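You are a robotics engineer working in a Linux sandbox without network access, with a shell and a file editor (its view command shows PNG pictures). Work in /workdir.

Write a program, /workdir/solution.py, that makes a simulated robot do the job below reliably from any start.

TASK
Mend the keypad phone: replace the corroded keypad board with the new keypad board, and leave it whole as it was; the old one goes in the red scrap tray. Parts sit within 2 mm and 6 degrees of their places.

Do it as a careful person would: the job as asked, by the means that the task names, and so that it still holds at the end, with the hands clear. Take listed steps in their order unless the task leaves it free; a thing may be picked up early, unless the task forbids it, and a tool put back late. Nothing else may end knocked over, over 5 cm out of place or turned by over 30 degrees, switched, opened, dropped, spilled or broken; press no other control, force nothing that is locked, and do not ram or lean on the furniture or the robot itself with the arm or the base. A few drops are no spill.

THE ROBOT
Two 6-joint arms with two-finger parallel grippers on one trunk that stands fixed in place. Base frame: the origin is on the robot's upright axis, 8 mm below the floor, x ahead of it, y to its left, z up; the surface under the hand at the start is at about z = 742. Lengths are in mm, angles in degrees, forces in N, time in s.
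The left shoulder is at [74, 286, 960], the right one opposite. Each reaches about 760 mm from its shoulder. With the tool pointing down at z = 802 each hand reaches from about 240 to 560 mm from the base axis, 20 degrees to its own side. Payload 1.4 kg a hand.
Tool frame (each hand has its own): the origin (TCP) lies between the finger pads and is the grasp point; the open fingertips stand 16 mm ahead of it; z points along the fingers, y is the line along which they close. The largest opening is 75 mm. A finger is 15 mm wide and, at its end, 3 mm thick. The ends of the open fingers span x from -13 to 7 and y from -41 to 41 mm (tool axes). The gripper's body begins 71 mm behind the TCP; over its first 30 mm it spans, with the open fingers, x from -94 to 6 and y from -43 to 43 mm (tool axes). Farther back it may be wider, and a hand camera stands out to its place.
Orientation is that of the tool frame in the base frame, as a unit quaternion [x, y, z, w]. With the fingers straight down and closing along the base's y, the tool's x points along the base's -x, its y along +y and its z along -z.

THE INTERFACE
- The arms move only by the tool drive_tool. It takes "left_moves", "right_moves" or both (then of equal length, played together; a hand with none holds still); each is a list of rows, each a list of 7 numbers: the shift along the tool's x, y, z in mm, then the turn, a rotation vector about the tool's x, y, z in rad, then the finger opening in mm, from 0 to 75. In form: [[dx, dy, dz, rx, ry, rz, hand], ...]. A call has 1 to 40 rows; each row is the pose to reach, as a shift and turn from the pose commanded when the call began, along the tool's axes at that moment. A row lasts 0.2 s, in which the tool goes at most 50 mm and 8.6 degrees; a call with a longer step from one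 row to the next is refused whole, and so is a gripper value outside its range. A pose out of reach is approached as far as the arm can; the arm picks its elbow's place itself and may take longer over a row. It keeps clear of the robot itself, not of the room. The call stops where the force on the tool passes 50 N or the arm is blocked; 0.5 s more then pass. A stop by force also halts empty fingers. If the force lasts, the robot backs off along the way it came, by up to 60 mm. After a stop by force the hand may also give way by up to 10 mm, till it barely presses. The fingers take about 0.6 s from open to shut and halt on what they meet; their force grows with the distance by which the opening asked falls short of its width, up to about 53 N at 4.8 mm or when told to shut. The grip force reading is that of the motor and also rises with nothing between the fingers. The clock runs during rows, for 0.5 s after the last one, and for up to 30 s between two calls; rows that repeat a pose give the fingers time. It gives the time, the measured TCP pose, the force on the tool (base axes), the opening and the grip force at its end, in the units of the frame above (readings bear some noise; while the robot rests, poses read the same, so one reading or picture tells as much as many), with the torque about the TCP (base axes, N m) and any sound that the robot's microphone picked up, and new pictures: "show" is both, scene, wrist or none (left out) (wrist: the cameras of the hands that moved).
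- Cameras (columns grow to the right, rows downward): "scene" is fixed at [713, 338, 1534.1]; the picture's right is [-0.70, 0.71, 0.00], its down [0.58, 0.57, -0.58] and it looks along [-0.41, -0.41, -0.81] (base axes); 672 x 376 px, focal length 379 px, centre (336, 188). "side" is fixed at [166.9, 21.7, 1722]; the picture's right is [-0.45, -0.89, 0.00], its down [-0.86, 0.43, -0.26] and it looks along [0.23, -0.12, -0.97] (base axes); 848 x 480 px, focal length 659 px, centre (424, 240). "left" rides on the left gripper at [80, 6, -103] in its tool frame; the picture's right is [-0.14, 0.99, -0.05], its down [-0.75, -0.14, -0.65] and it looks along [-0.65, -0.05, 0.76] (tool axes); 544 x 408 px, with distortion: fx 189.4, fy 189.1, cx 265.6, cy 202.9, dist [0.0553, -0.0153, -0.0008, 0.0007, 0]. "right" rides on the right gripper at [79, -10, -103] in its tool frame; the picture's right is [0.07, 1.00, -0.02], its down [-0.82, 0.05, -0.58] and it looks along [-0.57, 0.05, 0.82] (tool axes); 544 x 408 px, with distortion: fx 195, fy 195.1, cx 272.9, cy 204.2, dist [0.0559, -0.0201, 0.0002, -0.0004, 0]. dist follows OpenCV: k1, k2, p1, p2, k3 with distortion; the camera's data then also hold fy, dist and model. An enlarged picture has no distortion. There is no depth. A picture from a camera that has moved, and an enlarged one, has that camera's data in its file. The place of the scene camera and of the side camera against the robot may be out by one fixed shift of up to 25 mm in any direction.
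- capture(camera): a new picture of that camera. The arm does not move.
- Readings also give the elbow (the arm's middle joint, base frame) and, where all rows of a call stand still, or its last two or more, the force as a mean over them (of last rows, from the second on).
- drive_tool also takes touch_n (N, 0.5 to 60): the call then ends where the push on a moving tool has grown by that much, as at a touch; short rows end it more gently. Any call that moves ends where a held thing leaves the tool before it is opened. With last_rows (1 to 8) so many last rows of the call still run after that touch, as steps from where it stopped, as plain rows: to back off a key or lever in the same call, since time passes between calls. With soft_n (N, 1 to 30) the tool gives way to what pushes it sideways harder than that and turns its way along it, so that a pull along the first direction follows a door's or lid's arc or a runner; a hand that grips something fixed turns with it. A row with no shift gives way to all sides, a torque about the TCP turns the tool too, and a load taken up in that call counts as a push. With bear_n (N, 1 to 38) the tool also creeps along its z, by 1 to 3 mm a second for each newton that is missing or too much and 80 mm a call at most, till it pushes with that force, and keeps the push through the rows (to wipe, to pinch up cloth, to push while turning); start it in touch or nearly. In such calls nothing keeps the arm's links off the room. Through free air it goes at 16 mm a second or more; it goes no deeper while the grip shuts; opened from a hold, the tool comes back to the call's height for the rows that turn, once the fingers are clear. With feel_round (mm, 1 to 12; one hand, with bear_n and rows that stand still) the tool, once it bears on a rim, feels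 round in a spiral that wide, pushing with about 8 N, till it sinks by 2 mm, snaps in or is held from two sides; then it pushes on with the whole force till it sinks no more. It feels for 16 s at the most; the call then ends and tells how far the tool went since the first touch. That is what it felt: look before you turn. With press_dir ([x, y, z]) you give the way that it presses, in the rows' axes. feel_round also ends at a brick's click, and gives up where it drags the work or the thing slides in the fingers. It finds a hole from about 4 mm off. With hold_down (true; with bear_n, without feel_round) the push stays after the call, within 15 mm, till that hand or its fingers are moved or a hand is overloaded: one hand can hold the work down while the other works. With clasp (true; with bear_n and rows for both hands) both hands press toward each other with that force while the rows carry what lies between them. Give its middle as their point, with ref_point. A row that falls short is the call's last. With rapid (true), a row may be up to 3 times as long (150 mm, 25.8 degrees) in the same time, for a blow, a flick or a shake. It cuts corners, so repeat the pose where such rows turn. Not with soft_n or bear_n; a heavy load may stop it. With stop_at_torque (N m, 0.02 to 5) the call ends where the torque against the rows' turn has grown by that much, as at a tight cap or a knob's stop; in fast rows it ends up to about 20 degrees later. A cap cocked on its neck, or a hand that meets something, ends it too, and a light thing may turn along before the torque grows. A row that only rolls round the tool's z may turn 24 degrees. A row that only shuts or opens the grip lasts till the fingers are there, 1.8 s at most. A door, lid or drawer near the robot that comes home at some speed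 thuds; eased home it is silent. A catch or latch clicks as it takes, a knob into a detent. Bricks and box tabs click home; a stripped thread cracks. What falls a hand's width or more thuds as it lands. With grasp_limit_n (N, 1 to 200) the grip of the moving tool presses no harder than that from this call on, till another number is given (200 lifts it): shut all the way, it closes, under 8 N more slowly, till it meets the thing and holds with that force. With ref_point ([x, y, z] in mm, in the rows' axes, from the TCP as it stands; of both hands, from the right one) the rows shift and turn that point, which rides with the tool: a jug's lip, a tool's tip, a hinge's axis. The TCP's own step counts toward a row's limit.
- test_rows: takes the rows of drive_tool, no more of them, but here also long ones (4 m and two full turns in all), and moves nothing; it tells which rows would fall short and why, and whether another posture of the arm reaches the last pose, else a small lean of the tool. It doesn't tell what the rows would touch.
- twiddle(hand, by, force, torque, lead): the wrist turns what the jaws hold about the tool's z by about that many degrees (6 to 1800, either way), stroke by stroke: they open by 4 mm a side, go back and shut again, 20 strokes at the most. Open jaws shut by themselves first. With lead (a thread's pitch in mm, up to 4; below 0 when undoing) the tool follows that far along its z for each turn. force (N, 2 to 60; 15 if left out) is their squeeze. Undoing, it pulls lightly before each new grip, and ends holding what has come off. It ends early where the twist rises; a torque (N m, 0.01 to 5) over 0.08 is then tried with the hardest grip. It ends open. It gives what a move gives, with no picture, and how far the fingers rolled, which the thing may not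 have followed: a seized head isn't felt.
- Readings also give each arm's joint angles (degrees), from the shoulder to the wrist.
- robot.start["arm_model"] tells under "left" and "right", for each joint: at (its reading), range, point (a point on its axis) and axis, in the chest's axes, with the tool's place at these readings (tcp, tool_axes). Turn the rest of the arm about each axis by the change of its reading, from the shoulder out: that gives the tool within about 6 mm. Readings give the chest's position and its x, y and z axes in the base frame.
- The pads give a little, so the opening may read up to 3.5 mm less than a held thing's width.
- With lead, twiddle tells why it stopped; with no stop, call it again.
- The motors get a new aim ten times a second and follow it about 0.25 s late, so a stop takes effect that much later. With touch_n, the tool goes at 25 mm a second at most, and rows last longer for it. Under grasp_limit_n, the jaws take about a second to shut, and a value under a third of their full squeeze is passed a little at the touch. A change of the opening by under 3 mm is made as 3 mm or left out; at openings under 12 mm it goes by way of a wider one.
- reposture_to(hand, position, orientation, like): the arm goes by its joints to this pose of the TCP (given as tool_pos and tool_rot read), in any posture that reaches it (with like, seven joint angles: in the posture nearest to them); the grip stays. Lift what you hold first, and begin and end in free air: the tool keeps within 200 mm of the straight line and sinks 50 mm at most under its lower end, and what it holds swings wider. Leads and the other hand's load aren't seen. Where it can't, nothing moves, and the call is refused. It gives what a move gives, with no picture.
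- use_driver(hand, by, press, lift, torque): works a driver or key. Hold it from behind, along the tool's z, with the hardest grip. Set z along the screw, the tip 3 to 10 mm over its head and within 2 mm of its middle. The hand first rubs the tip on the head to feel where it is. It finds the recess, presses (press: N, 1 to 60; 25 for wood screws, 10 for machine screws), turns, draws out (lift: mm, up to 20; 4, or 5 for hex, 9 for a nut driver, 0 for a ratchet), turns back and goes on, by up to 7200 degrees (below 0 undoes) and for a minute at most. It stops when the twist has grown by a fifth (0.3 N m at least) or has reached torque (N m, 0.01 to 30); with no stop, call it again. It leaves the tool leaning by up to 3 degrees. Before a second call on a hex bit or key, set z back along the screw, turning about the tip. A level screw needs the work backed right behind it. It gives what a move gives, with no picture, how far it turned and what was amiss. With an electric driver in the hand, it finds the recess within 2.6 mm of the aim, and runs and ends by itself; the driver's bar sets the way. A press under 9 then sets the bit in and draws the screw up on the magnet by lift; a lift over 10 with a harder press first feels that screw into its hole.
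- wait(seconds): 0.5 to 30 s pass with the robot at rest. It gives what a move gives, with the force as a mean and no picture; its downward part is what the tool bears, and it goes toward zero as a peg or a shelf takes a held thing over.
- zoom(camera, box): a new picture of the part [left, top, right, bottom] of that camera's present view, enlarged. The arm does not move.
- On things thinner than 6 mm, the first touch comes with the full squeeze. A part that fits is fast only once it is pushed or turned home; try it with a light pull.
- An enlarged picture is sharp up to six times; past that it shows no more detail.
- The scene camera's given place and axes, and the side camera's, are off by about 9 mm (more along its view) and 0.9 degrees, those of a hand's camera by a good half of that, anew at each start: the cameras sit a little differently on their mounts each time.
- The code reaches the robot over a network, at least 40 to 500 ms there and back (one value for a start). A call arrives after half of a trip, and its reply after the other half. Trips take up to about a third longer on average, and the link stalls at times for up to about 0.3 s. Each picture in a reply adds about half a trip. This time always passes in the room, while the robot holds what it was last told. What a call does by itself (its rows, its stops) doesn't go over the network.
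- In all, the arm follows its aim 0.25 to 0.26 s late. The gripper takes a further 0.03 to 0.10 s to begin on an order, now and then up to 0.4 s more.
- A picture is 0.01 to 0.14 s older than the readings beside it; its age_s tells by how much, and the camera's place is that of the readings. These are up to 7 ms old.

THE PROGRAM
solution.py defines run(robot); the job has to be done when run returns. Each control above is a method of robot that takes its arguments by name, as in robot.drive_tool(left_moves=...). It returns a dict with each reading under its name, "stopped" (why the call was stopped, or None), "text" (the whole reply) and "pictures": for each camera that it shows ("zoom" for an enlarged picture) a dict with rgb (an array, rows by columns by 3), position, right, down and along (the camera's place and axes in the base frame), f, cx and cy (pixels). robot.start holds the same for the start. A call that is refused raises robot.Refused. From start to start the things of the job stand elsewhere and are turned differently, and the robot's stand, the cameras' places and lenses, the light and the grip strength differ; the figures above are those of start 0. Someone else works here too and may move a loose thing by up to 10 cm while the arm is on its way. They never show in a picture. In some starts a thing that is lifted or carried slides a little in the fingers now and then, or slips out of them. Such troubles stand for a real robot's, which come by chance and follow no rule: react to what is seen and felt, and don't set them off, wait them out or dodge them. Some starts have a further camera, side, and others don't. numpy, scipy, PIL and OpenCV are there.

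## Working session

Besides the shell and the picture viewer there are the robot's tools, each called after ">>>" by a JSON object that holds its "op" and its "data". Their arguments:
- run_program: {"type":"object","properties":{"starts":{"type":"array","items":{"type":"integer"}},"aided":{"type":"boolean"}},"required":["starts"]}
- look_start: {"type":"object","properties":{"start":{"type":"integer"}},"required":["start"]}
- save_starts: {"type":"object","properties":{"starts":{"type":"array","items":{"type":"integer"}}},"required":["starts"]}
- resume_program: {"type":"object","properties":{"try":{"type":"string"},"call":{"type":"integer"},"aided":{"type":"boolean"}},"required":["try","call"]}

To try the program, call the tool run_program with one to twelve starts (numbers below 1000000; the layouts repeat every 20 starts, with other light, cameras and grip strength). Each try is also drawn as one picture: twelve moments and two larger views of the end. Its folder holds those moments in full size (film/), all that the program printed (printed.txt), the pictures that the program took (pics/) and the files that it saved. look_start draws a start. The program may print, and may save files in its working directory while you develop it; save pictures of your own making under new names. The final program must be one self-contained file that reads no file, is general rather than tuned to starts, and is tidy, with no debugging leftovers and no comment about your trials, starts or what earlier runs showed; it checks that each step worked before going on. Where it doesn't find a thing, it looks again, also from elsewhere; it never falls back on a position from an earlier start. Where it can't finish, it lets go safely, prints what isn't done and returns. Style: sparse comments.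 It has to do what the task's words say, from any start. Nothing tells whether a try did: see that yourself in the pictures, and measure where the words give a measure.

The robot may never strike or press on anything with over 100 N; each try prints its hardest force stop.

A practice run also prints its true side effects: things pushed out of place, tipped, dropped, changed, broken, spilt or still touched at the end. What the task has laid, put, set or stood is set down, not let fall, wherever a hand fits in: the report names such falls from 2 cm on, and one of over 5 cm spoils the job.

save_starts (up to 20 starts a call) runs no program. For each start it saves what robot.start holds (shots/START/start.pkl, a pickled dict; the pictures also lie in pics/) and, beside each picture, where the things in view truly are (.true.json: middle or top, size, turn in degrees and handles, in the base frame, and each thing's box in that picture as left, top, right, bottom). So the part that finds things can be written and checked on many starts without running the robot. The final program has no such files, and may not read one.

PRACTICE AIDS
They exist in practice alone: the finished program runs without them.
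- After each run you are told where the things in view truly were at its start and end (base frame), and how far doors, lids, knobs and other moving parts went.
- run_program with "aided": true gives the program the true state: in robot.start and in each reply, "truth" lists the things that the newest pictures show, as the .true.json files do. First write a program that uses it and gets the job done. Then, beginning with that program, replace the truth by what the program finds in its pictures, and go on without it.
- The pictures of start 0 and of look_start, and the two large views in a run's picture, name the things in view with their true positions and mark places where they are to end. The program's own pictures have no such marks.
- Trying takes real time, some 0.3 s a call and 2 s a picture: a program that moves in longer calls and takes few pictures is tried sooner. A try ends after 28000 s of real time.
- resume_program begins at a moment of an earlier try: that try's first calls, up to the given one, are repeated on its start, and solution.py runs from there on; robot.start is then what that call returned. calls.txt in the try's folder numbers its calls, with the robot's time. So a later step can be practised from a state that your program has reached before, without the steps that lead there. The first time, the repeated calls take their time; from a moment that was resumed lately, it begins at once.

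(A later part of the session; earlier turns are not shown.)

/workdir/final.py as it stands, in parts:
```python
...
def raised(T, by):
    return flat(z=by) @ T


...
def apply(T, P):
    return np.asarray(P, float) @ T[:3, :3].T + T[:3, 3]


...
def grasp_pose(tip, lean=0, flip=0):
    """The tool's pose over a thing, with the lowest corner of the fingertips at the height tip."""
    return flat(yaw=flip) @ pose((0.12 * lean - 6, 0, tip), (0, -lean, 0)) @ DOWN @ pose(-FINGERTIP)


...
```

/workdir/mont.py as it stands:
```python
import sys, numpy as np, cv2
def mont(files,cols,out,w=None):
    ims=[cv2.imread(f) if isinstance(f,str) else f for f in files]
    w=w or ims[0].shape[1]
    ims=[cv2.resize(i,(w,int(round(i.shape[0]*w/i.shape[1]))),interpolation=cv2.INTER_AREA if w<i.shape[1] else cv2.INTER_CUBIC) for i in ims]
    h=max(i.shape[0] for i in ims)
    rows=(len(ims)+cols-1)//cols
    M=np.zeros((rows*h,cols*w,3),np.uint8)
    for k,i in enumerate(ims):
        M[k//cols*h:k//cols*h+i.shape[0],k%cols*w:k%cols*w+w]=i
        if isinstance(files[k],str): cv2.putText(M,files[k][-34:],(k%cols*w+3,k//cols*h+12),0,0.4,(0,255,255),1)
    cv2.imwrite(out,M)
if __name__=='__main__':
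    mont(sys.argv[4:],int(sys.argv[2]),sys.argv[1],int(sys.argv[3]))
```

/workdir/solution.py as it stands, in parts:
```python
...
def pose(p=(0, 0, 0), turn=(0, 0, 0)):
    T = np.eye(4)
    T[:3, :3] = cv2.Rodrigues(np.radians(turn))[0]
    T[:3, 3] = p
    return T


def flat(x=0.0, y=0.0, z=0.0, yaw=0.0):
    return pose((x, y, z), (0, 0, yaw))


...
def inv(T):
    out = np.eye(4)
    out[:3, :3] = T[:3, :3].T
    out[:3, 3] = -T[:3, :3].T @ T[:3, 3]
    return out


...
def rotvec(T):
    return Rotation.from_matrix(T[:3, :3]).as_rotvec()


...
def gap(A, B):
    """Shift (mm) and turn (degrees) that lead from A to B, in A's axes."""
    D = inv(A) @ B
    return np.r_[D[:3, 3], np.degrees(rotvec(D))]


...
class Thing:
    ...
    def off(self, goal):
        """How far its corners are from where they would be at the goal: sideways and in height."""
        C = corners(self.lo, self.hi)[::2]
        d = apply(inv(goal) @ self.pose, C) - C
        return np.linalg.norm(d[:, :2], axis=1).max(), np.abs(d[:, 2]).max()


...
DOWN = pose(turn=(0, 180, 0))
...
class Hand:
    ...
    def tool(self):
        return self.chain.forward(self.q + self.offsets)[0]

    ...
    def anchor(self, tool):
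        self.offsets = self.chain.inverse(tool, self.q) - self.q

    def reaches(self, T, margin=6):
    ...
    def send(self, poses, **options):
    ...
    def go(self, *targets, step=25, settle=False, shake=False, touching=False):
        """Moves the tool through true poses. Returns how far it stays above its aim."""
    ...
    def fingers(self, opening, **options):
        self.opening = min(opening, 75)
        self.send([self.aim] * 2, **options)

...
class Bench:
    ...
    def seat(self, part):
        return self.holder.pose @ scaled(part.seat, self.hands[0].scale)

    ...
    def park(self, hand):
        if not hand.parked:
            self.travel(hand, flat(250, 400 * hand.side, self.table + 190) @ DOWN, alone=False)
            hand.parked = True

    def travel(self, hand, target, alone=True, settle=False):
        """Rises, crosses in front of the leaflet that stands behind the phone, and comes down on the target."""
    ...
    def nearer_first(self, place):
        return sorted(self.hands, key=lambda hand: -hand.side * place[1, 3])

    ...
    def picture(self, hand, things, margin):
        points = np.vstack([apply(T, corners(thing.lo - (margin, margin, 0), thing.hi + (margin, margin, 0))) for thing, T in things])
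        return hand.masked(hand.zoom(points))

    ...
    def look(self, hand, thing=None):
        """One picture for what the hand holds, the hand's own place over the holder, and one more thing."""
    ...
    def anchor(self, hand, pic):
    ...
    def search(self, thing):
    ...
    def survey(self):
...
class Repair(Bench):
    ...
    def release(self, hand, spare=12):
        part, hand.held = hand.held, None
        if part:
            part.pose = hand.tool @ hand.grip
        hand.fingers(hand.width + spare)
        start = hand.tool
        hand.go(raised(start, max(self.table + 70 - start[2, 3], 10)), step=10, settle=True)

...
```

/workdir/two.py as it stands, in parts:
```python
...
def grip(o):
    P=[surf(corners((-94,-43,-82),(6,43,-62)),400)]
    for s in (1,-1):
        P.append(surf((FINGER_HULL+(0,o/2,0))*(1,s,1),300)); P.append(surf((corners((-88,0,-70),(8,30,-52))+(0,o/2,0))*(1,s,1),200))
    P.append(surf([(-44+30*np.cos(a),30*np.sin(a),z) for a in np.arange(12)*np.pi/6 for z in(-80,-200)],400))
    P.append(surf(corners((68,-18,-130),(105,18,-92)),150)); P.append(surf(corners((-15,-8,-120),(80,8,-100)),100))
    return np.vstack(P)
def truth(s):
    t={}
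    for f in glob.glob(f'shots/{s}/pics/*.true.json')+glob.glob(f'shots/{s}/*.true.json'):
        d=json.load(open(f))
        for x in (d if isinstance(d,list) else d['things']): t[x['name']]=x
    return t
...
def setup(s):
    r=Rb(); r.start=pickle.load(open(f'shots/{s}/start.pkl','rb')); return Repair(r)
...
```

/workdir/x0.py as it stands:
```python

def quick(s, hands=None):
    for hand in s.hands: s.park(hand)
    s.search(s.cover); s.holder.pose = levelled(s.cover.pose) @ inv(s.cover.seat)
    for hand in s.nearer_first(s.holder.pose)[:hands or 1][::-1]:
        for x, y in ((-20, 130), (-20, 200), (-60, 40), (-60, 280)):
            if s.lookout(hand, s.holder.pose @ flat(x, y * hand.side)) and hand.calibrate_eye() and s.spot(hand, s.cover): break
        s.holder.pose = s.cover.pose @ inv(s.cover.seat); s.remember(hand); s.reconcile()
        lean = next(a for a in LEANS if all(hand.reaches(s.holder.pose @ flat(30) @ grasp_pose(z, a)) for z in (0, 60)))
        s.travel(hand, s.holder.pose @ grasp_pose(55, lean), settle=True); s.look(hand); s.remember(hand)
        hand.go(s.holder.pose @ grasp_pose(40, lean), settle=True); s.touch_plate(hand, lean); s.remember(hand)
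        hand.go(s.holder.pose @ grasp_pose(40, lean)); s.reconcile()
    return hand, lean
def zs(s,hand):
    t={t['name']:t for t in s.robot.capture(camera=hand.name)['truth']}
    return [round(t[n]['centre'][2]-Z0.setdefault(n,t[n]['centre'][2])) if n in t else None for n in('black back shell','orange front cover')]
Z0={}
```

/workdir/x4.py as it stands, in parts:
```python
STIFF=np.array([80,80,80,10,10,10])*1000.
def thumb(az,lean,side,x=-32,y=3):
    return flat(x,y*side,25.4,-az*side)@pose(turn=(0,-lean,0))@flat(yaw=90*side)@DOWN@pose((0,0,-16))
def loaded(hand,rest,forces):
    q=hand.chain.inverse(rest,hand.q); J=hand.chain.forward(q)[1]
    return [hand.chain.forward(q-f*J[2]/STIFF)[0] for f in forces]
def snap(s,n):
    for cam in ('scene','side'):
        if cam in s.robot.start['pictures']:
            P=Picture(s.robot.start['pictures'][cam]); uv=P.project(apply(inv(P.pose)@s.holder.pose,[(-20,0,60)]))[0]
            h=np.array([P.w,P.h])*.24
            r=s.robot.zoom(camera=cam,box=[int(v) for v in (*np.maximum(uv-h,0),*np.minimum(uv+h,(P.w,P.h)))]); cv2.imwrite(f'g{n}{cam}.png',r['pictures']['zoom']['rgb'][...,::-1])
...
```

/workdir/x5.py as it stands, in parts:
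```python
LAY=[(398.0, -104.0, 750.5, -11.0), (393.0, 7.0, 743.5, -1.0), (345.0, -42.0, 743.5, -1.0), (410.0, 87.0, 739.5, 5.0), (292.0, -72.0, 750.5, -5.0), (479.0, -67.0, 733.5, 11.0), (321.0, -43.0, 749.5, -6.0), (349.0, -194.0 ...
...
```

```bash
cd /workdir && python3 - <<'EOF'
from two import *
L=[]
for s in range(20):
    t={**truth(s+20),**truth(s)}['orange front cover']; L.append((*t['centre'][:2],t['foot_top_z'][0]-6.5,t['yaw']+90))
open('x5.py','w').write('LAY=%r\n'%L+'''
def _run(robot):
    import re
    s=Repair(robot)
    for h in s.hands: s.park(h); h.fingers(0)
    seen={}
    for n in (12,4,13,16,6,7,5,9):
        H=flat(*LAY[n]); B=s.nearer_first(H)[1]; print('RES',n,LAY[n])
        for lean in (45,55,65):
            line=''
            for az in (30,45,60,75,90):
                P=H@flat(-34,3*B.side,25.4,-az*B.side)@pose(turn=(0,-lean,0))@flat(yaw=90*B.side)@DOWN@pose((0,0,-16))
                rows=[[float(v) for v in (*D[:3,3],*rotvec(D),0)] for D in [inv(B.aim)@P]]
                t=robot.test_rows(**{B.name+'_moves':rows})['text']; m=re.search(r'\\(row 1: (.*?); short by (\\S+) mm and (\\S+)',t)
                line+='%14s'%('ok' if not m else '%d:%s/%s'%(seen.setdefault(m[1],len(seen)),m[2][:-2],m[3][:-2]))+'- '[B.reaches(P)]
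            print('RES   ',lean,line)
    print('RES',seen)
''')
EOF
cat src/*.py dev.py x0.py x5.py > solution.py; python3 -c "import solution"; grep -n "drive_tool" runs/020_start12/calls.txt | sed -n 28,34p | cut -c1-400
```

```text
52:52 98.8 s drive_tool
53:53 99.6 s drive_tool
54:54 100.5 s drive_tool
55:55 101.4 s drive_tool
56:56 102.8 s drive_tool
57:57 103.6 s drive_tool
58:58 104.5 s drive_tool
```

>>> {"op": "run_program", "data": {"starts": [12], "aided": true}}

```text
start 12: the program ran to its end; ended at 32 s after 124 calls; force stops 0; side effects: none; picture: runs/022_start12/film.png
truly, at the start (base frame, mm): new keypad board middle [484.0, -292.0, 740.0], turned -101.0 degrees; grey rubber keypad middle [352.0, -21.0, 758.0], turned -96.0 degrees; small phone display middle [396.0, -25.0, 757.0], turned -96.0 degrees; black back shell middle [374.0, -23.0, 747.0], turned -96.0 degrees; orange front cover middle [374.0, -23.0, 753.0], turned -96.0 degrees; scrap top [431.0, 319.0, 734.0], turned -113.0 degrees; narrow board rest middle [486.0, -293.0, 734.0], turned -76.0 degrees; leaflet middle [613.0, -21.0, 858.0], turned -100.0 degrees; red scrap tray middle [431.0, 319.0, 742.0], turned -113.0 degrees
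truly, at the end (base frame, mm): new keypad board middle [484.0, -292.0, 740.0], turned -101.0 degrees; grey rubber keypad middle [352.0, -21.0, 758.0], turned -96.0 degrees; small phone display middle [396.0, -25.0, 757.0], turned -96.0 degrees; black back shell middle [374.0, -23.0, 747.0], turned -96.0 degrees; orange front cover middle [374.0, -23.0, 753.0], turned -96.0 degrees; scrap top [431.0, 319.0, 734.0], turned -113.0 degrees; red scrap tray middle [431.0, 319.0, 742.0], turned -113.0 degrees; coiled cable middle [413.0, 679.0, 901.0]; narrow board rest middle [486.0, -293.0, 734.0], turned -76.0 degrees; privacy film pack middle [54.0, -673.0, 639.0], turned -6.0 degrees
   0:100/17-       0:96/15             ok             ok 
RES 7 (349.0, -194.0, 740.5, -12.0)
RES    45             ok             ok             ok             ok             ok 
RES    55       0:100/12         0:81/8             ok             ok             ok 
RES    65       0:151/20       0:130/16             ok             ok             ok 
RES 5 (479.0, -67.0, 733.5, 11.0)
RES    45             ok             ok             ok             ok             ok 
RES    55             ok             ok             ok             ok             ok 
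RES    65             ok             ok             ok             ok             ok 
RES 9 (343.0, -46.0, 738.5, -14.0)
RES    45         0:33/5             ok             ok             ok             ok 
RES    55        0:83/13         0:67/9             ok             ok             ok 
RES    65       0:120/21-      0:106/16-            ok             ok             ok 
RES {"the arm would meet the robot's body": 0}
END t 10 cpu 1
```

```bash
cd /workdir && grep "RES\|CRASH\|END" runs/022_start12/printed.txt | cut -c1-300
```

```text
RES 12 (374.0, -23.0, 737.5, -6.0)
RES    45             ok             ok             ok             ok             ok 
RES    55             ok             ok             ok             ok             ok 
RES    65       0:108/20-            ok-            ok             ok             ok 
RES 4 (292.0, -72.0, 750.5, -5.0)
RES    45         0:33/5-        0:32/4         0:30/3         0:28/3             ok 
RES    55        0:75/12        0:70/10         0:67/8         0:64/8             ok 
RES    65       0:112/20       0:105/16-      0:100/15-       0:95/14             ok 
RES 13 (306.0, 14.0, 745.5, -10.0)
RES    45         0:43/8-        0:40/6         0:38/5         0:36/4         0:20/2 
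RES    55        0:82/16-       0:75/13        0:72/11        0:67/10         0:57/7 
RES    65       0:115/24-      0:107/21-      0:103/18-       0:97/16-       0:88/13 
RES 16 (310.0, -16.0, 740.5, 5.0)
RES    45        0:54/10-        0:49/7         0:47/6         0:44/5             ok 
RES    55        0:88/16-       0:84/14        0:80/12        0:76/10             ok 
RES    65       0:120/24-      0:114/21-      0:108/18-      0:104/16-       0:83/12 
RES 6 (321.0, -43.0, 749.5, -6.0)
RES    45         0:33/5         0:31/4         0:18/2             ok             ok 
RES    55        0:72/12        0:68/10         0:61/8             ok             ok 
RES    65       0:107/20-      0:100/17-       0:96/15             ok             ok 
RES 7 (349.0, -194.0, 740.5, -12.0)
RES    45             ok             ok             ok             ok             ok 
RES    55       0:100/12         0:81/8             ok             ok             ok 
RES    65       0:151/20       0:130/16             ok             ok             ok 
RES 5 (479.0, -67.0, 733.5, 11.0)
RES    45             ok             ok             ok             ok             ok 
RES    55             ok             ok             ok             ok             ok 
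RES    65             ok             ok             ok             ok             ok 
RES 9 (343.0, -46.0, 738.5, -14.0)
RES    45         0:33/5             ok             ok             ok             ok 
RES    55        0:83/13         0:67/9             ok             ok             ok 
RES    65       0:120/21-      0:106/16-            ok             ok             ok 
RES {"the arm would meet the robot's body": 0}
END t 10 cpu 1
```

View /workdir/runs/021_start12/film.png

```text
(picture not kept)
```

```bash
cd /workdir
cat > two4.py <<'EOF'
from two import *
GA=grip(56); GB=grip(0)
def thumb(az,lean,roll,x=-35,y=3): return flat(x,y,25.4,-az)@pose(turn=(0,-lean,0))@flat(yaw=roll)@DOWN@pose((0,0,-16))
AZ=(15,30,45,60,75,90)
for la in (-20,-10,0,10,20):
    A=flat(38,0,6.55)@grasp_pose(4,la); tr=cKDTree(np.vstack([apply(raised(A,z),GA) for z in (0,10)]))
    print('leanA',la,'  az',AZ,'roll 60|75|90|105')
    for lean in (30,38,46,54,62):
        print('  ',lean,' |'.join(''.join('%4d'%tr.query(apply(thumb(az,lean,roll),GB))[0].min() for az in AZ)+' (%d)'%(apply(thumb(0,lean,roll),GB[GB[:,2]<-50])[:,2].min()+8) for roll in (60,75,90,105)))
EOF
python3 two4.py
```

```text
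leanA -20   az (15, 30, 45, 60, 75, 90) roll 60|75|90|105
   30    9   5   2   1   1   1 (77) |  15  13  11   6   1   0 (76) |  21  18  15  14   8   0 (77) |  24  21  18  16   1   0 (66)
   38   18  14  10   1   1   0 (68) |  29  25  21  16   8   0 (67) |  35  31  27  22   9   0 (68) |  36  33  29  26   5   0 (54)
   46   27  24  20  11   2   0 (58) |  39  36  34  28  13   1 (56) |  47  43  40  29  11   1 (56) |  48  45  42  39  15   0 (40)
   54   37  33  31  25  14   0 (41) |  50  47  44  38  17   0 (44) |  58  55  52  36  13   1 (44) |  59  56  53  48  21   0 (25)
   62   50  46  43  40  20   0 (23) |  61  59  56  44  23   2 (31) |  61  60  57  44  18   0 (32) |  61  59  56  49  29   6 (11)
leanA -10   az (15, 30, 45, 60, 75, 90) roll 60|75|90|105
   30    1   1   1   1   0   0 (77) |   0   0   2   3   1   0 (76) |   2   3   5   4   0   0 (77) |   4   3   2   0   1   0 (66)
   38    6   3   1   2   0   0 (68) |   7   7   6   9   0   0 (67) |  11  11   9   9   0   0 (68) |  13   9   9  12   3   0 (54)
   46   13  14  13   9   0   0 (58) |  19  19  19  19   3   0 (56) |  24  22  22  19   2   1 (56) |  25  22  22  23  10   0 (40)
   54   21  21  22  22   5   0 (41) |  31  30  30  25   7   0 (44) |  36  34  33  28   4   0 (44) |  36  34  33  34  18   1 (25)
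   62   33  33  33  35  13   0 (23) |  42  42  42  34  14   0 (31) |  47  46  45  37  13   1 (32) |  47  45  45  45  26   4 (11)
leanA 0   az (15, 30, 45, 60, 75, 90) roll 60|75|90|105
   30    1   1   0   0   0   0 (77) |   1   0   0   0   0   0 (76) |   0   0   1   1   0   0 (77) |   1   1   1   1   0   0 (66)
   38    0   1   2   0   0   0 (68) |   0   1   1   2   0   0 (67) |   2   3   0   3   0   0 (68) |   2   3   7   6   0   0 (54)
   46    1   0   2   6   0   0 (58) |   1   1   6   6   0   0 (56) |   1   2   6  10   0   0 (56) |   0   7  12  17   5   0 (40)
   54    5   6  11  17   1   0 (41) |   8  11  14  12   0   0 (44) |  12  12  14  20   2   0 (44) |  12  14  20  25  13   1 (25)
   62   12  17  22  26   3   0 (23) |  21  22  25  22   1   0 (31) |  24  23  25  30  11   1 (32) |  23  24  29  35  22   4 (11)
leanA 10   az (15, 30, 45, 60, 75, 90) roll 60|75|90|105
   30    0   1   0   0   0   0 (77) |   0   0   0   0   0   0 (76) |   0   0   1   0   0   0 (77) |   0   0   0   1   1   0 (66)
   38    0   1   1   0   0   0 (68) |   0   0   0   0   0   0 (67) |   0   0   1   0   0   0 (68) |   0   0   2   5   0   0 (54)
   46    1   0   1   0   0   0 (58) |   1   1   2   2   0   0 (56) |   1   2   3   5   0   0 (56) |   2   3   7  11   2   0 (40)
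   54    1   0   1   7   0   0 (41) |   0   1   1   4   0   0 (44) |   0   1   8  16   1   0 (44) |   0  10  17  20   9   0 (25)
   62    1   3   8  17   2   0 (23) |   1   1   8  15   0   0 (31) |   0   4  15  25   7   1 (32) |   2  14  24  31  18   3 (11)
leanA 20   az (15, 30, 45, 60, 75, 90) roll 60|75|90|105
   30    0   1   0   0   0   0 (77) |   0   0   0   0   0   0 (76) |   0   1   1   0   0   0 (77) |   0   1   1   1   0   0 (66)
   38    0   0   1   0   0   0 (68) |   0   1   1   0   0   0 (67) |   0   1   0   0   0   0 (68) |   1   1   1   1   0   0 (54)
   46    0   0   0   0   0   0 (58) |   1   0   1   0   0   0 (56) |   0   0   1   2   0   0 (56) |   0   1   5   7   1   0 (40)
   54    0   1   1   2   0   0 (41) |   0   1   4   3   0   0 (44) |   0   0   7  10   0   0 (44) |   0   4  11  18   5   0 (25)
   62    0   1   3  10   0   0 (23) |   0   1   8  11   0   0 (31) |   0   3  15  17   0   1 (32) |   1  10  19  25  11   0 (11)
```

```bash
cd /workdir && cat > x5.py <<'EOF'
def _run(robot):
    s=Repair(robot); B,A=s.hands
    s.park(A); B.opening=0; B.go(flat(300,50,900,-45)@DOWN,settle=True)
    def ok(P):
        D=inv(B.aim)@P; r=robot.test_rows(left_moves=[[float(v) for v in (*D[:3,3],*rotvec(D),0)]]); return 'body' not in r['text']
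    def bis(f,a,b):
        for _ in range(6):
            m=(a+b)/2
            if ok(f(m)): a=m
            else: b=m
        return a
    for z in (660,700,720,740,760,780,800,830,860,880,900):
        print('RES z',z,'min x: camera toward robot',bis(lambda x:flat(x,20,z,0)@DOWN,300,60),'yaw -90',bis(lambda x:flat(x,20,z,-90)@DOWN,300,60))
    for y in (100,150,200,250,300,400,500):
        print('RES y',y,[bis(lambda x:flat(x,y,z,0)@DOWN,330,60) for z in (780,850,930)])
EOF
cat src/*.py dev.py x0.py x5.py > solution.py; python3 -c "import solution"
```

```text
(no output)
```

>>> {"op": "run_program", "data": {"starts": [12], "aided": true}}

```text
start 12: the program ran to its end; ended at 54 s after 260 calls; force stops 0; side effects: none; picture: runs/023_start12/film.png
truly, at the start (base frame, mm): new keypad board middle [484.0, -292.0, 740.0], turned -101.0 degrees; grey rubber keypad middle [352.0, -21.0, 758.0], turned -96.0 degrees; small phone display middle [396.0, -25.0, 757.0], turned -96.0 degrees; black back shell middle [374.0, -23.0, 747.0], turned -96.0 degrees; orange front cover middle [374.0, -23.0, 753.0], turned -96.0 degrees; scrap top [431.0, 319.0, 734.0], turned -113.0 degrees; narrow board rest middle [486.0, -293.0, 734.0], turned -76.0 degrees; leaflet middle [613.0, -21.0, 858.0], turned -100.0 degrees; red scrap tray middle [431.0, 319.0, 742.0], turned -113.0 degrees
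truly, at the end (base frame, mm): new keypad board middle [484.0, -292.0, 740.0], turned -101.0 degrees; grey rubber keypad middle [352.0, -21.0, 758.0], turned -96.0 degrees; small phone display middle [396.0, -25.0, 757.0], turned -96.0 degrees; black back shell middle [374.0, -23.0, 747.0], turned -96.0 degrees; orange front cover middle [374.0, -23.0, 753.0], turned -96.0 degrees; scrap top [431.0, 319.0, 734.0], turned -113.0 degrees; narrow board rest middle [486.0, -293.0, 734.0], turned -76.0 degrees; leaflet middle [613.0, -21.0, 858.0], turned -100.0 degrees; red scrap tray middle [431.0, 319.0, 742.0], turned -113.0 degrees; privacy film pack middle [54.0, -673.0, 639.0], turned -6.0 degrees
-0.6  0.3 -0.9] [-0.   0.3  0. ] short -0.9 F [-2.4  1.4 -1.3] se
RES z 660 min x: camera toward robot 266.25 yaw -90 195.0
RES z 700 min x: camera toward robot 270.0 yaw -90 202.5
RES z 720 min x: camera toward robot 270.0 yaw -90 206.25
RES z 740 min x: camera toward robot 262.5 yaw -90 206.25
RES z 760 min x: camera toward robot 172.5 yaw -90 206.25
RES z 780 min x: camera toward robot 172.5 yaw -90 206.25
RES z 800 min x: camera toward robot 172.5 yaw -90 191.25
RES z 830 min x: camera toward robot 172.5 yaw -90 180.0
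RES z 860 min x: camera toward robot 172.5 yaw -90 168.75
RES z 880 min x: camera toward robot 78.75 yaw -90 63.75
RES z 900 min x: camera toward robot 78.75 yaw -90 63.75
RES y 100 [173.90625, 173.90625, 64.21875]
RES y 150 [173.90625, 173.90625, 64.21875]
RES y 200 [178.125, 173.90625, 64.21875]
RES y 250 [195.0, 220.3125, 127.5]
RES y 300 [207.65625, 232.96875, 186.5625]
RES y 400 [186.5625, 190.78125, 148.59375]
RES y 500 [161.25, 148.59375, 93.75]
END t 9 cpu 1
```

```bash
cd /workdir
cat > two5.py <<'EOF'
from two import *
GA=grip(56); GB=grip(0)
def thumb(az,lean,roll,side=1,x=-33,y=3): return flat(x,y*side,25.4,-az*side)@pose(turn=(0,-lean,0))@flat(yaw=roll*side)@DOWN@pose((0,0,-16))
C=[]
for la in (-30,-20,-10,0,10,20):
    A=flat(38,0,6.55)@grasp_pose(4,la); tr=cKDTree(np.vstack([apply(raised(A,z),GA) for z in (0,10)]))
    for az,lean,roll in product((35,45,58),range(20,63,6),(95,110,125)):
        P=apply(thumb(az,lean,roll),GB); c=min(tr.query(P,distance_upper_bound=40)[0].min(),P[GB[:,2]<-50,2].min()+8)
        if c>14: C.append((int(c),la,az,lean,roll))
print(len(C)); M=np.zeros((len(C),20),int)
def plat(T,G):
    P=apply(T,G); return np.maximum(P[:,0]-166,P[:,2]-853).min()
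for s in range(20):
    R=setup(s); t={**truth(s+20),**truth(s)}['orange front cover']; H=flat(*t['centre'][:2],734,t['yaw']+90); A,B=R.nearer_first(H)
    ok={la:all(A.reaches(H@flat(38,0,6.5)@grasp_pose(z,la)) for z in (4,45)) and plat(H@flat(38,0,6.5)@grasp_pose(4,la),GA)>0 for la in (-30,-20,-10,0,10,20)}
    for i,(c,la,az,lean,roll) in enumerate(C):
        P=H@thumb(az,lean,roll,B.side); M[i,s]=min(99,plat(P,GB)) if ok[la] and B.reaches(P,8) else -99
    good=[(min(C[i][0],M[i,s]+12),)+C[i][1:] for i in range(len(C))]
    print(s,t['centre'][:2],[la for la in ok if ok[la]],[tuple(map(int,g)) for g in sorted(good,reverse=True)[:5]])
pickle.dump((C,M),open('CM.pkl','wb'))
EOF
OMP_NUM_THREADS=1 python3 two5.py
```

```text
181
0 [398.0, -104.0] [-10, 0, 10, 20] [(34, -10, 58, 56, 95), (34, -10, 45, 56, 95), (34, -10, 35, 56, 95), (27, -10, 58, 50, 110), (27, -10, 58, 50, 95)]
1 [393.0, 7.0] [0, 10, 20] [(24, 10, 58, 62, 95), (24, 0, 58, 62, 95), (24, 0, 58, 50, 110), (23, 0, 58, 56, 95), (20, 20, 58, 62, 95)]
2 [345.0, -42.0] [-10, 0, 10, 20] [(23, 0, 58, 50, 110), (23, -10, 58, 50, 110), (22, -10, 58, 44, 110), (17, 10, 58, 50, 110), (16, -10, 58, 44, 95)]
3 [410.0, 87.0] [-10, 0, 10, 20] [(34, -10, 58, 56, 95), (34, -10, 45, 56, 95), (34, -10, 35, 56, 95), (27, -10, 58, 50, 110), (27, -10, 58, 50, 95)]
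4 [292.0, -72.0] [-30, -20, -10, 0, 10, 20] [(23, -30, 58, 20, 110), (19, -30, 58, 26, 110), (16, -30, 58, 20, 95), (16, -30, 45, 20, 95), (15, -20, 58, 32, 110)]
5 [479.0, -67.0] [10, 20] [(24, 10, 58, 62, 95), (20, 20, 58, 62, 95), (19, 10, 58, 56, 95), (18, 10, 45, 62, 95), (17, 10, 58, 50, 110)]
6 [321.0, -43.0] [-20, -10, 0, 10, 20] [(28, -20, 58, 38, 125), (22, -10, 58, 38, 125), (20, -20, 58, 32, 125), (20, -20, 45, 38, 110), (19, -20, 45, 32, 110)]
7 [349.0, -194.0] [-20, -10, 0, 10, 20] [(35, -20, 58, 44, 110), (27, -10, 58, 50, 110), (27, -20, 58, 50, 110), (26, -20, 58, 44, 95), (26, -20, 45, 38, 95)]
8 [376.0, -18.0] [0, 10, 20] [(24, 10, 58, 62, 95), (24, 0, 58, 62, 95), (24, 0, 58, 50, 110), (23, 0, 58, 56, 95), (20, 20, 58, 62, 95)]
9 [343.0, -46.0] [-20, -10, 0, 10, 20] [(34, -20, 58, 44, 110), (30, -20, 35, 38, 110), (28, -20, 58, 38, 125), (28, -20, 45, 44, 110), (28, -20, 45, 38, 110)]
10 [431.0, 55.0] [0, 10, 20] [(24, 10, 58, 62, 95), (24, 0, 58, 62, 95), (24, 0, 58, 50, 110), (24, 0, 45, 62, 95), (23, 0, 58, 56, 95)]
11 [365.0, 149.0] [-20, -10, 0, 10, 20] [(37, -20, 58, 50, 95), (37, -20, 45, 44, 110), (35, -20, 58, 44, 110), (34, -10, 58, 56, 95), (34, -20, 58, 56, 95)]
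12 [374.0, -23.0] [-10, 0, 10, 20] [(34, -10, 58, 56, 95), (27, -10, 58, 50, 110), (27, -10, 58, 50, 95), (27, -10, 58, 44, 125), (27, -10, 45, 50, 110)]
13 [306.0, 14.0] [-10, 0, 10, 20] [(-10, -10, 58, 44, 95), (-18, 0, 58, 50, 95), (-18, -10, 58, 50, 95), (-22, 10, 45, 56, 95), (-22, 0, 45, 56, 95)]
14 [422.0, 102.0] [0, 10, 20] [(24, 10, 58, 62, 95), (24, 0, 58, 62, 95), (24, 0, 58, 50, 110), (24, 0, 45, 62, 95), (23, 0, 58, 56, 95)]
15 [358.0, -77.0] [-10, 0, 10, 20] [(17, -10, 58, 44, 95), (17, -10, 45, 44, 95), (13, 0, 58, 50, 95), (13, -10, 58, 50, 95), (13, -10, 45, 50, 95)]
16 [310.0, -16.0] [-20, -10, 0, 10, 20] [(17, -20, 58, 32, 110), (14, -20, 58, 38, 110), (14, -20, 58, 26, 110), (9, 0, 58, 44, 110), (9, -10, 58, 44, 110)]
17 [348.0, 61.0] [-20, -10, 0, 10, 20] [(34, -20, 58, 44, 110), (30, -20, 45, 44, 110), (28, -20, 58, 38, 125), (28, -20, 45, 38, 110), (27, -10, 58, 50, 110)]
18 [424.0, -6.0] [10, 20] [(24, 10, 58, 62, 95), (20, 20, 58, 62, 95), (19, 10, 58, 56, 95), (18, 10, 45, 62, 95), (17, 10, 58, 50, 110)]
19 [407.0, -67.0] [0, 10, 20] [(24, 10, 58, 62, 95), (24, 0, 58, 62, 95), (24, 0, 58, 50, 110), (24, 0, 45, 62, 95), (23, 0, 58, 56, 95)]
```

```bash
cd /workdir && python3 - <<'EOF'
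s=open('x4.py').read()
s=s[:s.index('def _run')].replace("def thumb(az,lean,side,x=-32,y=3)","def thumb(az,lean,side,x=-30,y=0)").replace("yaw=90*side","yaw=103*side")+'''
SURE=.5
def _run(robot):
    s=Repair(robot); s.survey(); A,B=s.nearer_first(s.holder.pose); c=s.cover; seat=s.seat(c); H=s.holder.pose
    lean,lb=next((a,b) for a,b in ((-30,22),(-20,33),(-10,44),(0,50),(10,54),(20,57)) if all(A.reaches(seat@flat(38)@grasp_pose(z,a)) for z in (0,45)))
    G=flat(38)@grasp_pose(4,lean); P=H@thumb(58,lb,B.side); print('RES lean',lean,B.reaches(P))
    A.opening=72; s.travel(A,raised(seat@G,35),settle=True); s.look(A,c); zs(s,A)
    for n,(force,rock) in enumerate(((14,2.5),(14,0),(14,4),(8,2.5))):
        A.opening=72; A.go(raised(seat@G,30)); A.go(raised(seat@G,6),step=8,settle=True); s.look(A,c)
        A.go(seat@G,step=8,settle=True); A.fingers(60)
        B.opening=0; back=lambda d,z: raised(H@flat(yaw=-58*B.side)@flat(-d)@flat(yaw=58*B.side)@inv(H)@P,z)
        if n==0: B.go(back(110,110))
        B.go(back(40,35),settle=True)
        s.anchor(B,s.picture(B,[(s.holder,H)],10)); print('RES off',np.degrees(B.offsets),gap(back(40,35),B.tool))
        B.go(back(0,-1),settle=True,touching=True); rest=B.aim
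        B.send(loaded(B,rest,np.linspace(0,force,10))); B.fingers(0); print('RES pressed',B.F,(B.tool-P)[:3,3],gap(P,B.tool)[3:])
        if n==0: snap(s,0)
        A.fingers(0,grasp_limit_n=200); A.held,A.grip=c,inv(A.tool)@c.pose
        for z in range(6,60,4):
            if A.heard: break
            F=A.F; A.go(*[seat@pose((0,0,z),(a*rock,0,0))@G for a in (1,1,-1,-1,0)],step=6)
        print('RES pop',A.heard,z,F,gap(seat,A.tool@A.grip))
        if n==0: snap(s,1)
        B.send(loaded(B,rest,np.linspace(force,0,8))); B.go(back(5,25),back(60,60),settle=True)
        A.go(raised(seat@G,9),step=1.5,shake=True,touching=True); s.look(A)
        print('RES',force,rock,'shell,cover',zs(s,A))
        for i in range(5):
            A.go(raised(seat,7)@inv(A.grip),settle=True,touching=True); s.look(A)
            if c.off(seat)[0]<.8: break
        A.go(raised(seat,0)@inv(A.grip),step=1.2,shake=True,touching=True); s.release(A)
        A.go(seat@grasp_pose(30,max(lean,0)),seat@grasp_pose(4,max(lean,0)),step=8,settle=True); A.fingers(0,grasp_limit_n=200); rest=A.aim; hs=[]
        for f in range(5,36,5):
            A.send(loaded(A,rest,[f-2,f,f])); hs+=[(f,A.heard,A.F)]*bool(A.heard)
        print('RES F',A.F); A.send(loaded(A,rest,np.linspace(35,0,8)))
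        s.release(A); c.pose=seat; s.look(A,c); print('\\nRES      press',hs,gap(seat,c.pose)[:3])
'''
open('x4.py','w').write(s)
EOF
cat src/*.py dev.py x0.py x4.py > solution.py; python3 -c "import solution"
```

```text
(no output)
```

>>> {"op": "run_program", "data": {"starts": [12,4], "aided": true}}

```text
start 12: the program ran to its end; ended at 128 s after 61 calls; force stops 0; side effects: kp cover is still touched; picture: runs/024_start12/film.png
truly, at the start (base frame, mm): new keypad board middle [484.0, -292.0, 740.0], turned -101.0 degrees; grey rubber keypad middle [352.0, -21.0, 758.0], turned -96.0 degrees; small phone display middle [396.0, -25.0, 757.0], turned -96.0 degrees; black back shell middle [374.0, -23.0, 747.0], turned -96.0 degrees; orange front cover middle [374.0, -23.0, 753.0], turned -96.0 degrees; scrap top [431.0, 319.0, 734.0], turned -113.0 degrees; narrow board rest middle [486.0, -293.0, 734.0], turned -76.0 degrees; leaflet middle [613.0, -21.0, 858.0], turned -100.0 degrees; red scrap tray middle [431.0, 319.0, 742.0], turned -113.0 degrees
truly, at the end (base frame, mm): new keypad board middle [484.0, -292.0, 740.0], turned -101.0 degrees; white mid frame middle [374.0, -23.0, 753.0], turned -96.0 degrees; grey rubber keypad middle [352.0, -21.0, 758.0], turned -96.0 degrees; small phone display middle [397.0, -26.0, 757.0], turned -96.0 degrees; gold earpiece middle [424.0, -29.0, 757.0], turned -96.0 degrees; black back shell middle [375.0, -23.0, 747.0], turned -96.0 degrees; orange front cover middle [375.0, -23.0, 759.0], turned -96.0 degrees; scrap top [431.0, 319.0, 734.0], turned -113.0 degrees; leaflet middle [613.0, -21.0, 858.0], turned -100.0 degrees; narrow board rest middle [486.0, -293.0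, 734.0], turned -76.0 degrees; red scrap tray middle [431.0, 319.0, 742.0], turned -113.0 degrees
1.4  0.  -1.1] seto
   v015 r front cover r 4 q 0.95 [-0.  -0.  -0.1 -0.1 -0.2 -0. ] (375.6,-22.0,748.4 y-5.1 t0.4)
   v015 r phone holder r 4 q 0.00 [ 0.  0.  0.  0.  0. -0.] (375.1,-21.8,736.4 y-5.2 t0.0)
   v015 r phone holder r 12 q 0.00 [ 0.  0.  0.  0.  0. -0.] (375.1,-21.8,736.4 y-5.2 t0.0)
   v015 r phone holder r 25 q 0.00 [ 0.  0.  0.  0.  0. -0.] (375.1,-21.8,736.4 y-5.2 t0.0)
CRASH Traceback (most recent call last):
  File "solution.py", line 1019, in run
    try: _run(robot)
         ~~~~^^^^^^^
  File "solution.py", line 1079, in _run
    A.go(raised(seat,7)@inv(A.grip),settle=True,touching=True); s.look(A)
                                                                ~~~~~~^^^
  File "solution.py", line 995, in g
    r=f(self,*a,**k)
  File "solution.py", line 650, in look
    self.anchor(hand, pic)
    ~~~~~~~~~~~^^^^^^^^^^^
  File "solution.py", line 662, in anchor
    raise Trouble("the holder isn't seen")
<run_path>.Trouble: the holder isn't seen

END t 127 cpu 3

start 4: the program ran to its end; ended at 72 s after 37 calls; force stops 0; side effects: keyphone leaflet is still touched; picture: runs/024_start4/film.png
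truly, at the start (base frame, mm): new keypad board middle [321.0, -403.0, 753.0], turned -95.0 degrees; grey rubber keypad middle [269.0, -70.0, 772.0], turned -95.0 degrees; small phone display middle [314.0, -74.0, 770.0], turned -95.0 degrees; black back shell middle [292.0, -72.0, 760.0], turned -95.0 degrees; orange front cover middle [292.0, -72.0, 767.0], turned -95.0 degrees; scrap top [400.0, 220.0, 747.0], turned -148.0 degrees; leaflet middle [516.0, -99.0, 870.0], turned -102.0 degrees; narrow board rest middle [327.0, -401.0, 748.0], turned -95.0 degrees; red scrap tray middle [400.0, 220.0, 755.0], turned -148.0 degrees
truly, at the end (base frame, mm): new keypad board middle [321.0, -403.0, 753.0], turned -95.0 degrees; grey rubber keypad middle [269.0, -70.0, 772.0], turned -95.0 degrees; small phone display middle [314.0, -74.0, 770.0], turned -95.0 degrees; gold earpiece middle [342.0, -77.0, 770.0], turned -95.0 degrees; black back shell middle [292.0, -72.0, 760.0], turned -95.0 degrees; orange front cover middle [292.0, -72.0, 767.0], turned -95.0 degrees; scrap top [400.0, 220.0, 747.0], turned -148.0 degrees; leaflet middle [542.0, -103.0, 870.0], turned -107.0 degrees; coiled cable middle [347.0, 634.0, 915.0]; red scrap tray middle [400.0, 220.0, 755.0], turned -148.0 degrees; narrow board rest middle [327.0, -401.0, 748.0], turned -95.0 degrees; bottom right small parts cabinet drawer middle [537.0, 644.0, 937.0], slid to 0.0 (shut 0.0, open 125.0); third right small parts cabinet drawer middle [537.0, 644.0, 1010.0], slid to 0.0 (shut 0.0, open 125.0); second right small parts cabinet drawer middle [537.0, 644.0, 1083.0], slid to 0.0 (shut 0.0, open 125.0)
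truly, parts that move: bottom right small parts cabinet drawer slides from 0 (shut) to 125 (open) mm: 0 at the start, 0 to 0 on the way, 0 at the end; third right small parts cabinet drawer slides from 0 (shut) to 125 (open) mm: 0 at the start, 0 to 0 on the way, 0 at the end; second right small parts cabinet drawer slides from 0 (shut) to 125 (open) mm: 0 at the start, 0 to 0 on the way, 0 at the end
RASH Traceback (most recent call last):
  File "solution.py", line 1019, in run
    try: _run(robot)
         ~~~~^^^^^^^
  File "solution.py", line 1060, in _run
    A.opening=72; A.go(raised(seat@G,30)); A.go(raised(seat@G,6),step=8,settle=True); s.look(A,c)
                                           ~~~~^^^^^^^^^^^^^^^^^^^^^^^^^^^^^^^^^^^^^
  File "solution.py", line 995, in g
    r=f(self,*a,**k)
  File "solution.py", line 497, in go
    self.send([self.chain.forward(q + SHAKE * a * (-1) ** i)[0] for i, (q, a) in enumerate(zip(joints[::-1], swing[::-1]))][::-1])
    ~~~~~~~~~^^^^^^^^^^^^^^^^^^^^^^^^^^^^^^^^^^^^^^^^^^^^^^^^^^^^^^^^^^^^^^^^^^^^^^^^^^^^^^^^^^^^^^^^^^^^^^^^^^^^^^^^^^^^^^^^^^^^^
  File "solution.py", line 472, in send
    raise Trouble(f"the {self.name} arm stopped: {reply['stopped']}")
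<run_path>.Trouble: the right arm stopped: stopped in row 7 (right hand): the arm was blocked (forearm on something outside); the commanded pose is now the measured one

END t 72 cpu 2
```

```bash
cd /workdir && grep -h "RES\|!!\|CRASH\|Trouble\|Refused" runs/024_start*/printed.txt | cut -c1-200
```

```text
RES lean -10 True
RES off [-0.1  0.8 -0.  -0.2  1.2  0.9] [ 1.4  4.4  0.3 -0.6  0.5  0.2]
   !! 102 left pop None [ 0. -2. 11.]
   !! 103 left snap None [ 1.3 -0.2 10.8]
RES pressed [ 1.3 -0.2 10.8] [-0.8  2.1 -4.5] [-0.9 -0.5  0.2]
   !! 107 right pop None [ 7.8  4.3 -1. ]
RES pop pop 10 [-0.5  0.3  1.1] [-0.2 -0.2  2.8 -0.   0.3  0. ]
   !! 119 right pop None [-2.4 -1.9 -0.9]
RES 14 2.5 shell,cover [0, 7]
CRASH Traceback (most recent call last):
    raise Trouble("the holder isn't seen")
<run_path>.Trouble: the holder isn't seen
RES lean -30 True
   !! 72 right None stopped in row 7 (right hand): the arm was blocked (forearm on something outside); the commanded pose is now the measured one [ 2.2  2.2 -0.1]
CRASH Traceback (most recent call last):
    raise Trouble(f"the {self.name} arm stopped: {reply['stopped']}")
<run_path>.Trouble: the right arm stopped: stopped in row 7 (right hand): the arm was blocked (forearm on something outside); the commanded pose is now the measured one
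```

```bash
cd /workdir && ls runs/024_start4/film; python3 mont.py view/a.png 2 700 runs/024_start12/g0scene.png runs/024_start12/g0side.png runs/024_start12/v01[345].jpg $(ls runs/024_start4/film/* | tail -2|head -1); sed -n '/RES off/,/CRASH/p' runs/024_start12/printed.txt | cut -c1-170
```

```text
00_0s.png
01_7s.png
02_7s.png
03_12s.png
04_22s.png
05_30s.png
06_41s.png
07_47s.png
08_55s.png
09_62s.png
10_69s.png
11_72s.png
RES off [-0.1  0.8 -0.  -0.2  1.2  0.9] [ 1.4  4.4  0.3 -0.6  0.5  0.2]
    go l (340.2,-9.2,772.3 y36.2 t44.0) err [ 1.2 -1.8  2. ] [ 0.5  0.1 -0. ] short 2.0 F [ 1.6 -1.  -1.3] seto
   !! 102 left pop None [ 0. -2. 11.]
   !! 103 left snap None [ 1.3 -0.2 10.8]
   fingers 0 0.0
RES pressed [ 1.3 -0.2 10.8] [-0.8  2.1 -4.5] [-0.9 -0.5  0.2]
   fingers 0 50.7
   !! 107 right pop None [ 7.8  4.3 -1. ]
    go r (415.4,-25.5,767.5 y-5.2 t10.0) err [ 0.7  0.2 -4.6] [0.2 0.2 0. ] short -4.6 F [ 7.8  4.3 -1. ] 
RES pop pop 10 [-0.5  0.3  1.1] [-0.2 -0.2  2.8 -0.   0.3  0. ]
    go l (313.1,44.4,833.3 y36.2 t44.0) err [ 2.4 -0.5  1.5] [ 0.5 -0.5  0. ] short 1.5 F [ 0.4 -1.2 -2.1] se
   !! 119 right pop None [-2.4 -1.9 -0.9]
    go r (415.4,-25.5,770.5 y-5.2 t10.0) err [-0.2  0.1 -3. ] [ 0.2  0.1 -0.1] short -3.0 F [-2.4 -1.9 -0.9] shto
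   v013 r front cover r 4 q 0.85 [ 0.   0.5 -0.6  0.   0.  -0. ] (374.1,-21.7,749.7 y-5.1 t0.2)
   v013 r phone holder r 4 q 0.91 [-0.  -0.3  0.2 -0.1 -0.   0. ] (375.1,-22.1,736.6 y-5.1 t0.1)
     in holder front cover [-1.   0.4  6.5  0.1  0.2  0.1] [1.1 6.8]
RES 14 2.5 shell,cover [0, 7]
    go r (416.2,-25.6,767.9 y-5.2 t9.9) err [-0.8 -0.1 -3.7] [0.  0.2 0. ] short -3.7 F [-1.4 -0.2 -0.1] seto
   v014 r front cover r 4 q 0.86 [-0.  -0.   0.  -0.   0.2 -0. ] (374.3,-21.9,746.4 y-5.2 t0.4)
   v014 r phone holder r 4 q 0.90 [-0.6  0.6 -0.   0.1 -0.   0.2] (374.6,-21.1,736.4 y-5.0 t0.1)
     in holder front cover [-0.3 -0.7  3.5 -0.1  0.4 -0.2] [1.  3.9]
    go r (416.1,-25.5,768.0 y-5.2 t9.7) err [ 0.5 -0.1 -1.3] [ 0.1 -0.2 -0.1] short -1.3 F [ 1.4  0.  -1.1] seto
   v015 r front cover r 4 q 0.95 [-0.  -0.  -0.1 -0.1 -0.2 -0. ] (375.6,-22.0,748.4 y-5.1 t0.4)
   v015 r phone holder r 4 q 0.00 [ 0.  0.  0.  0.  0. -0.] (375.1,-21.8,736.4 y-5.2 t0.0)
   v015 r phone holder r 12 q 0.00 [ 0.  0.  0.  0.  0. -0.] (375.1,-21.8,736.4 y-5.2 t0.0)
   v015 r phone holder r 25 q 0.00 [ 0.  0.  0.  0.  0. -0.] (375.1,-21.8,736.4 y-5.2 t0.0)
CRASH Traceback (most recent call last):
```

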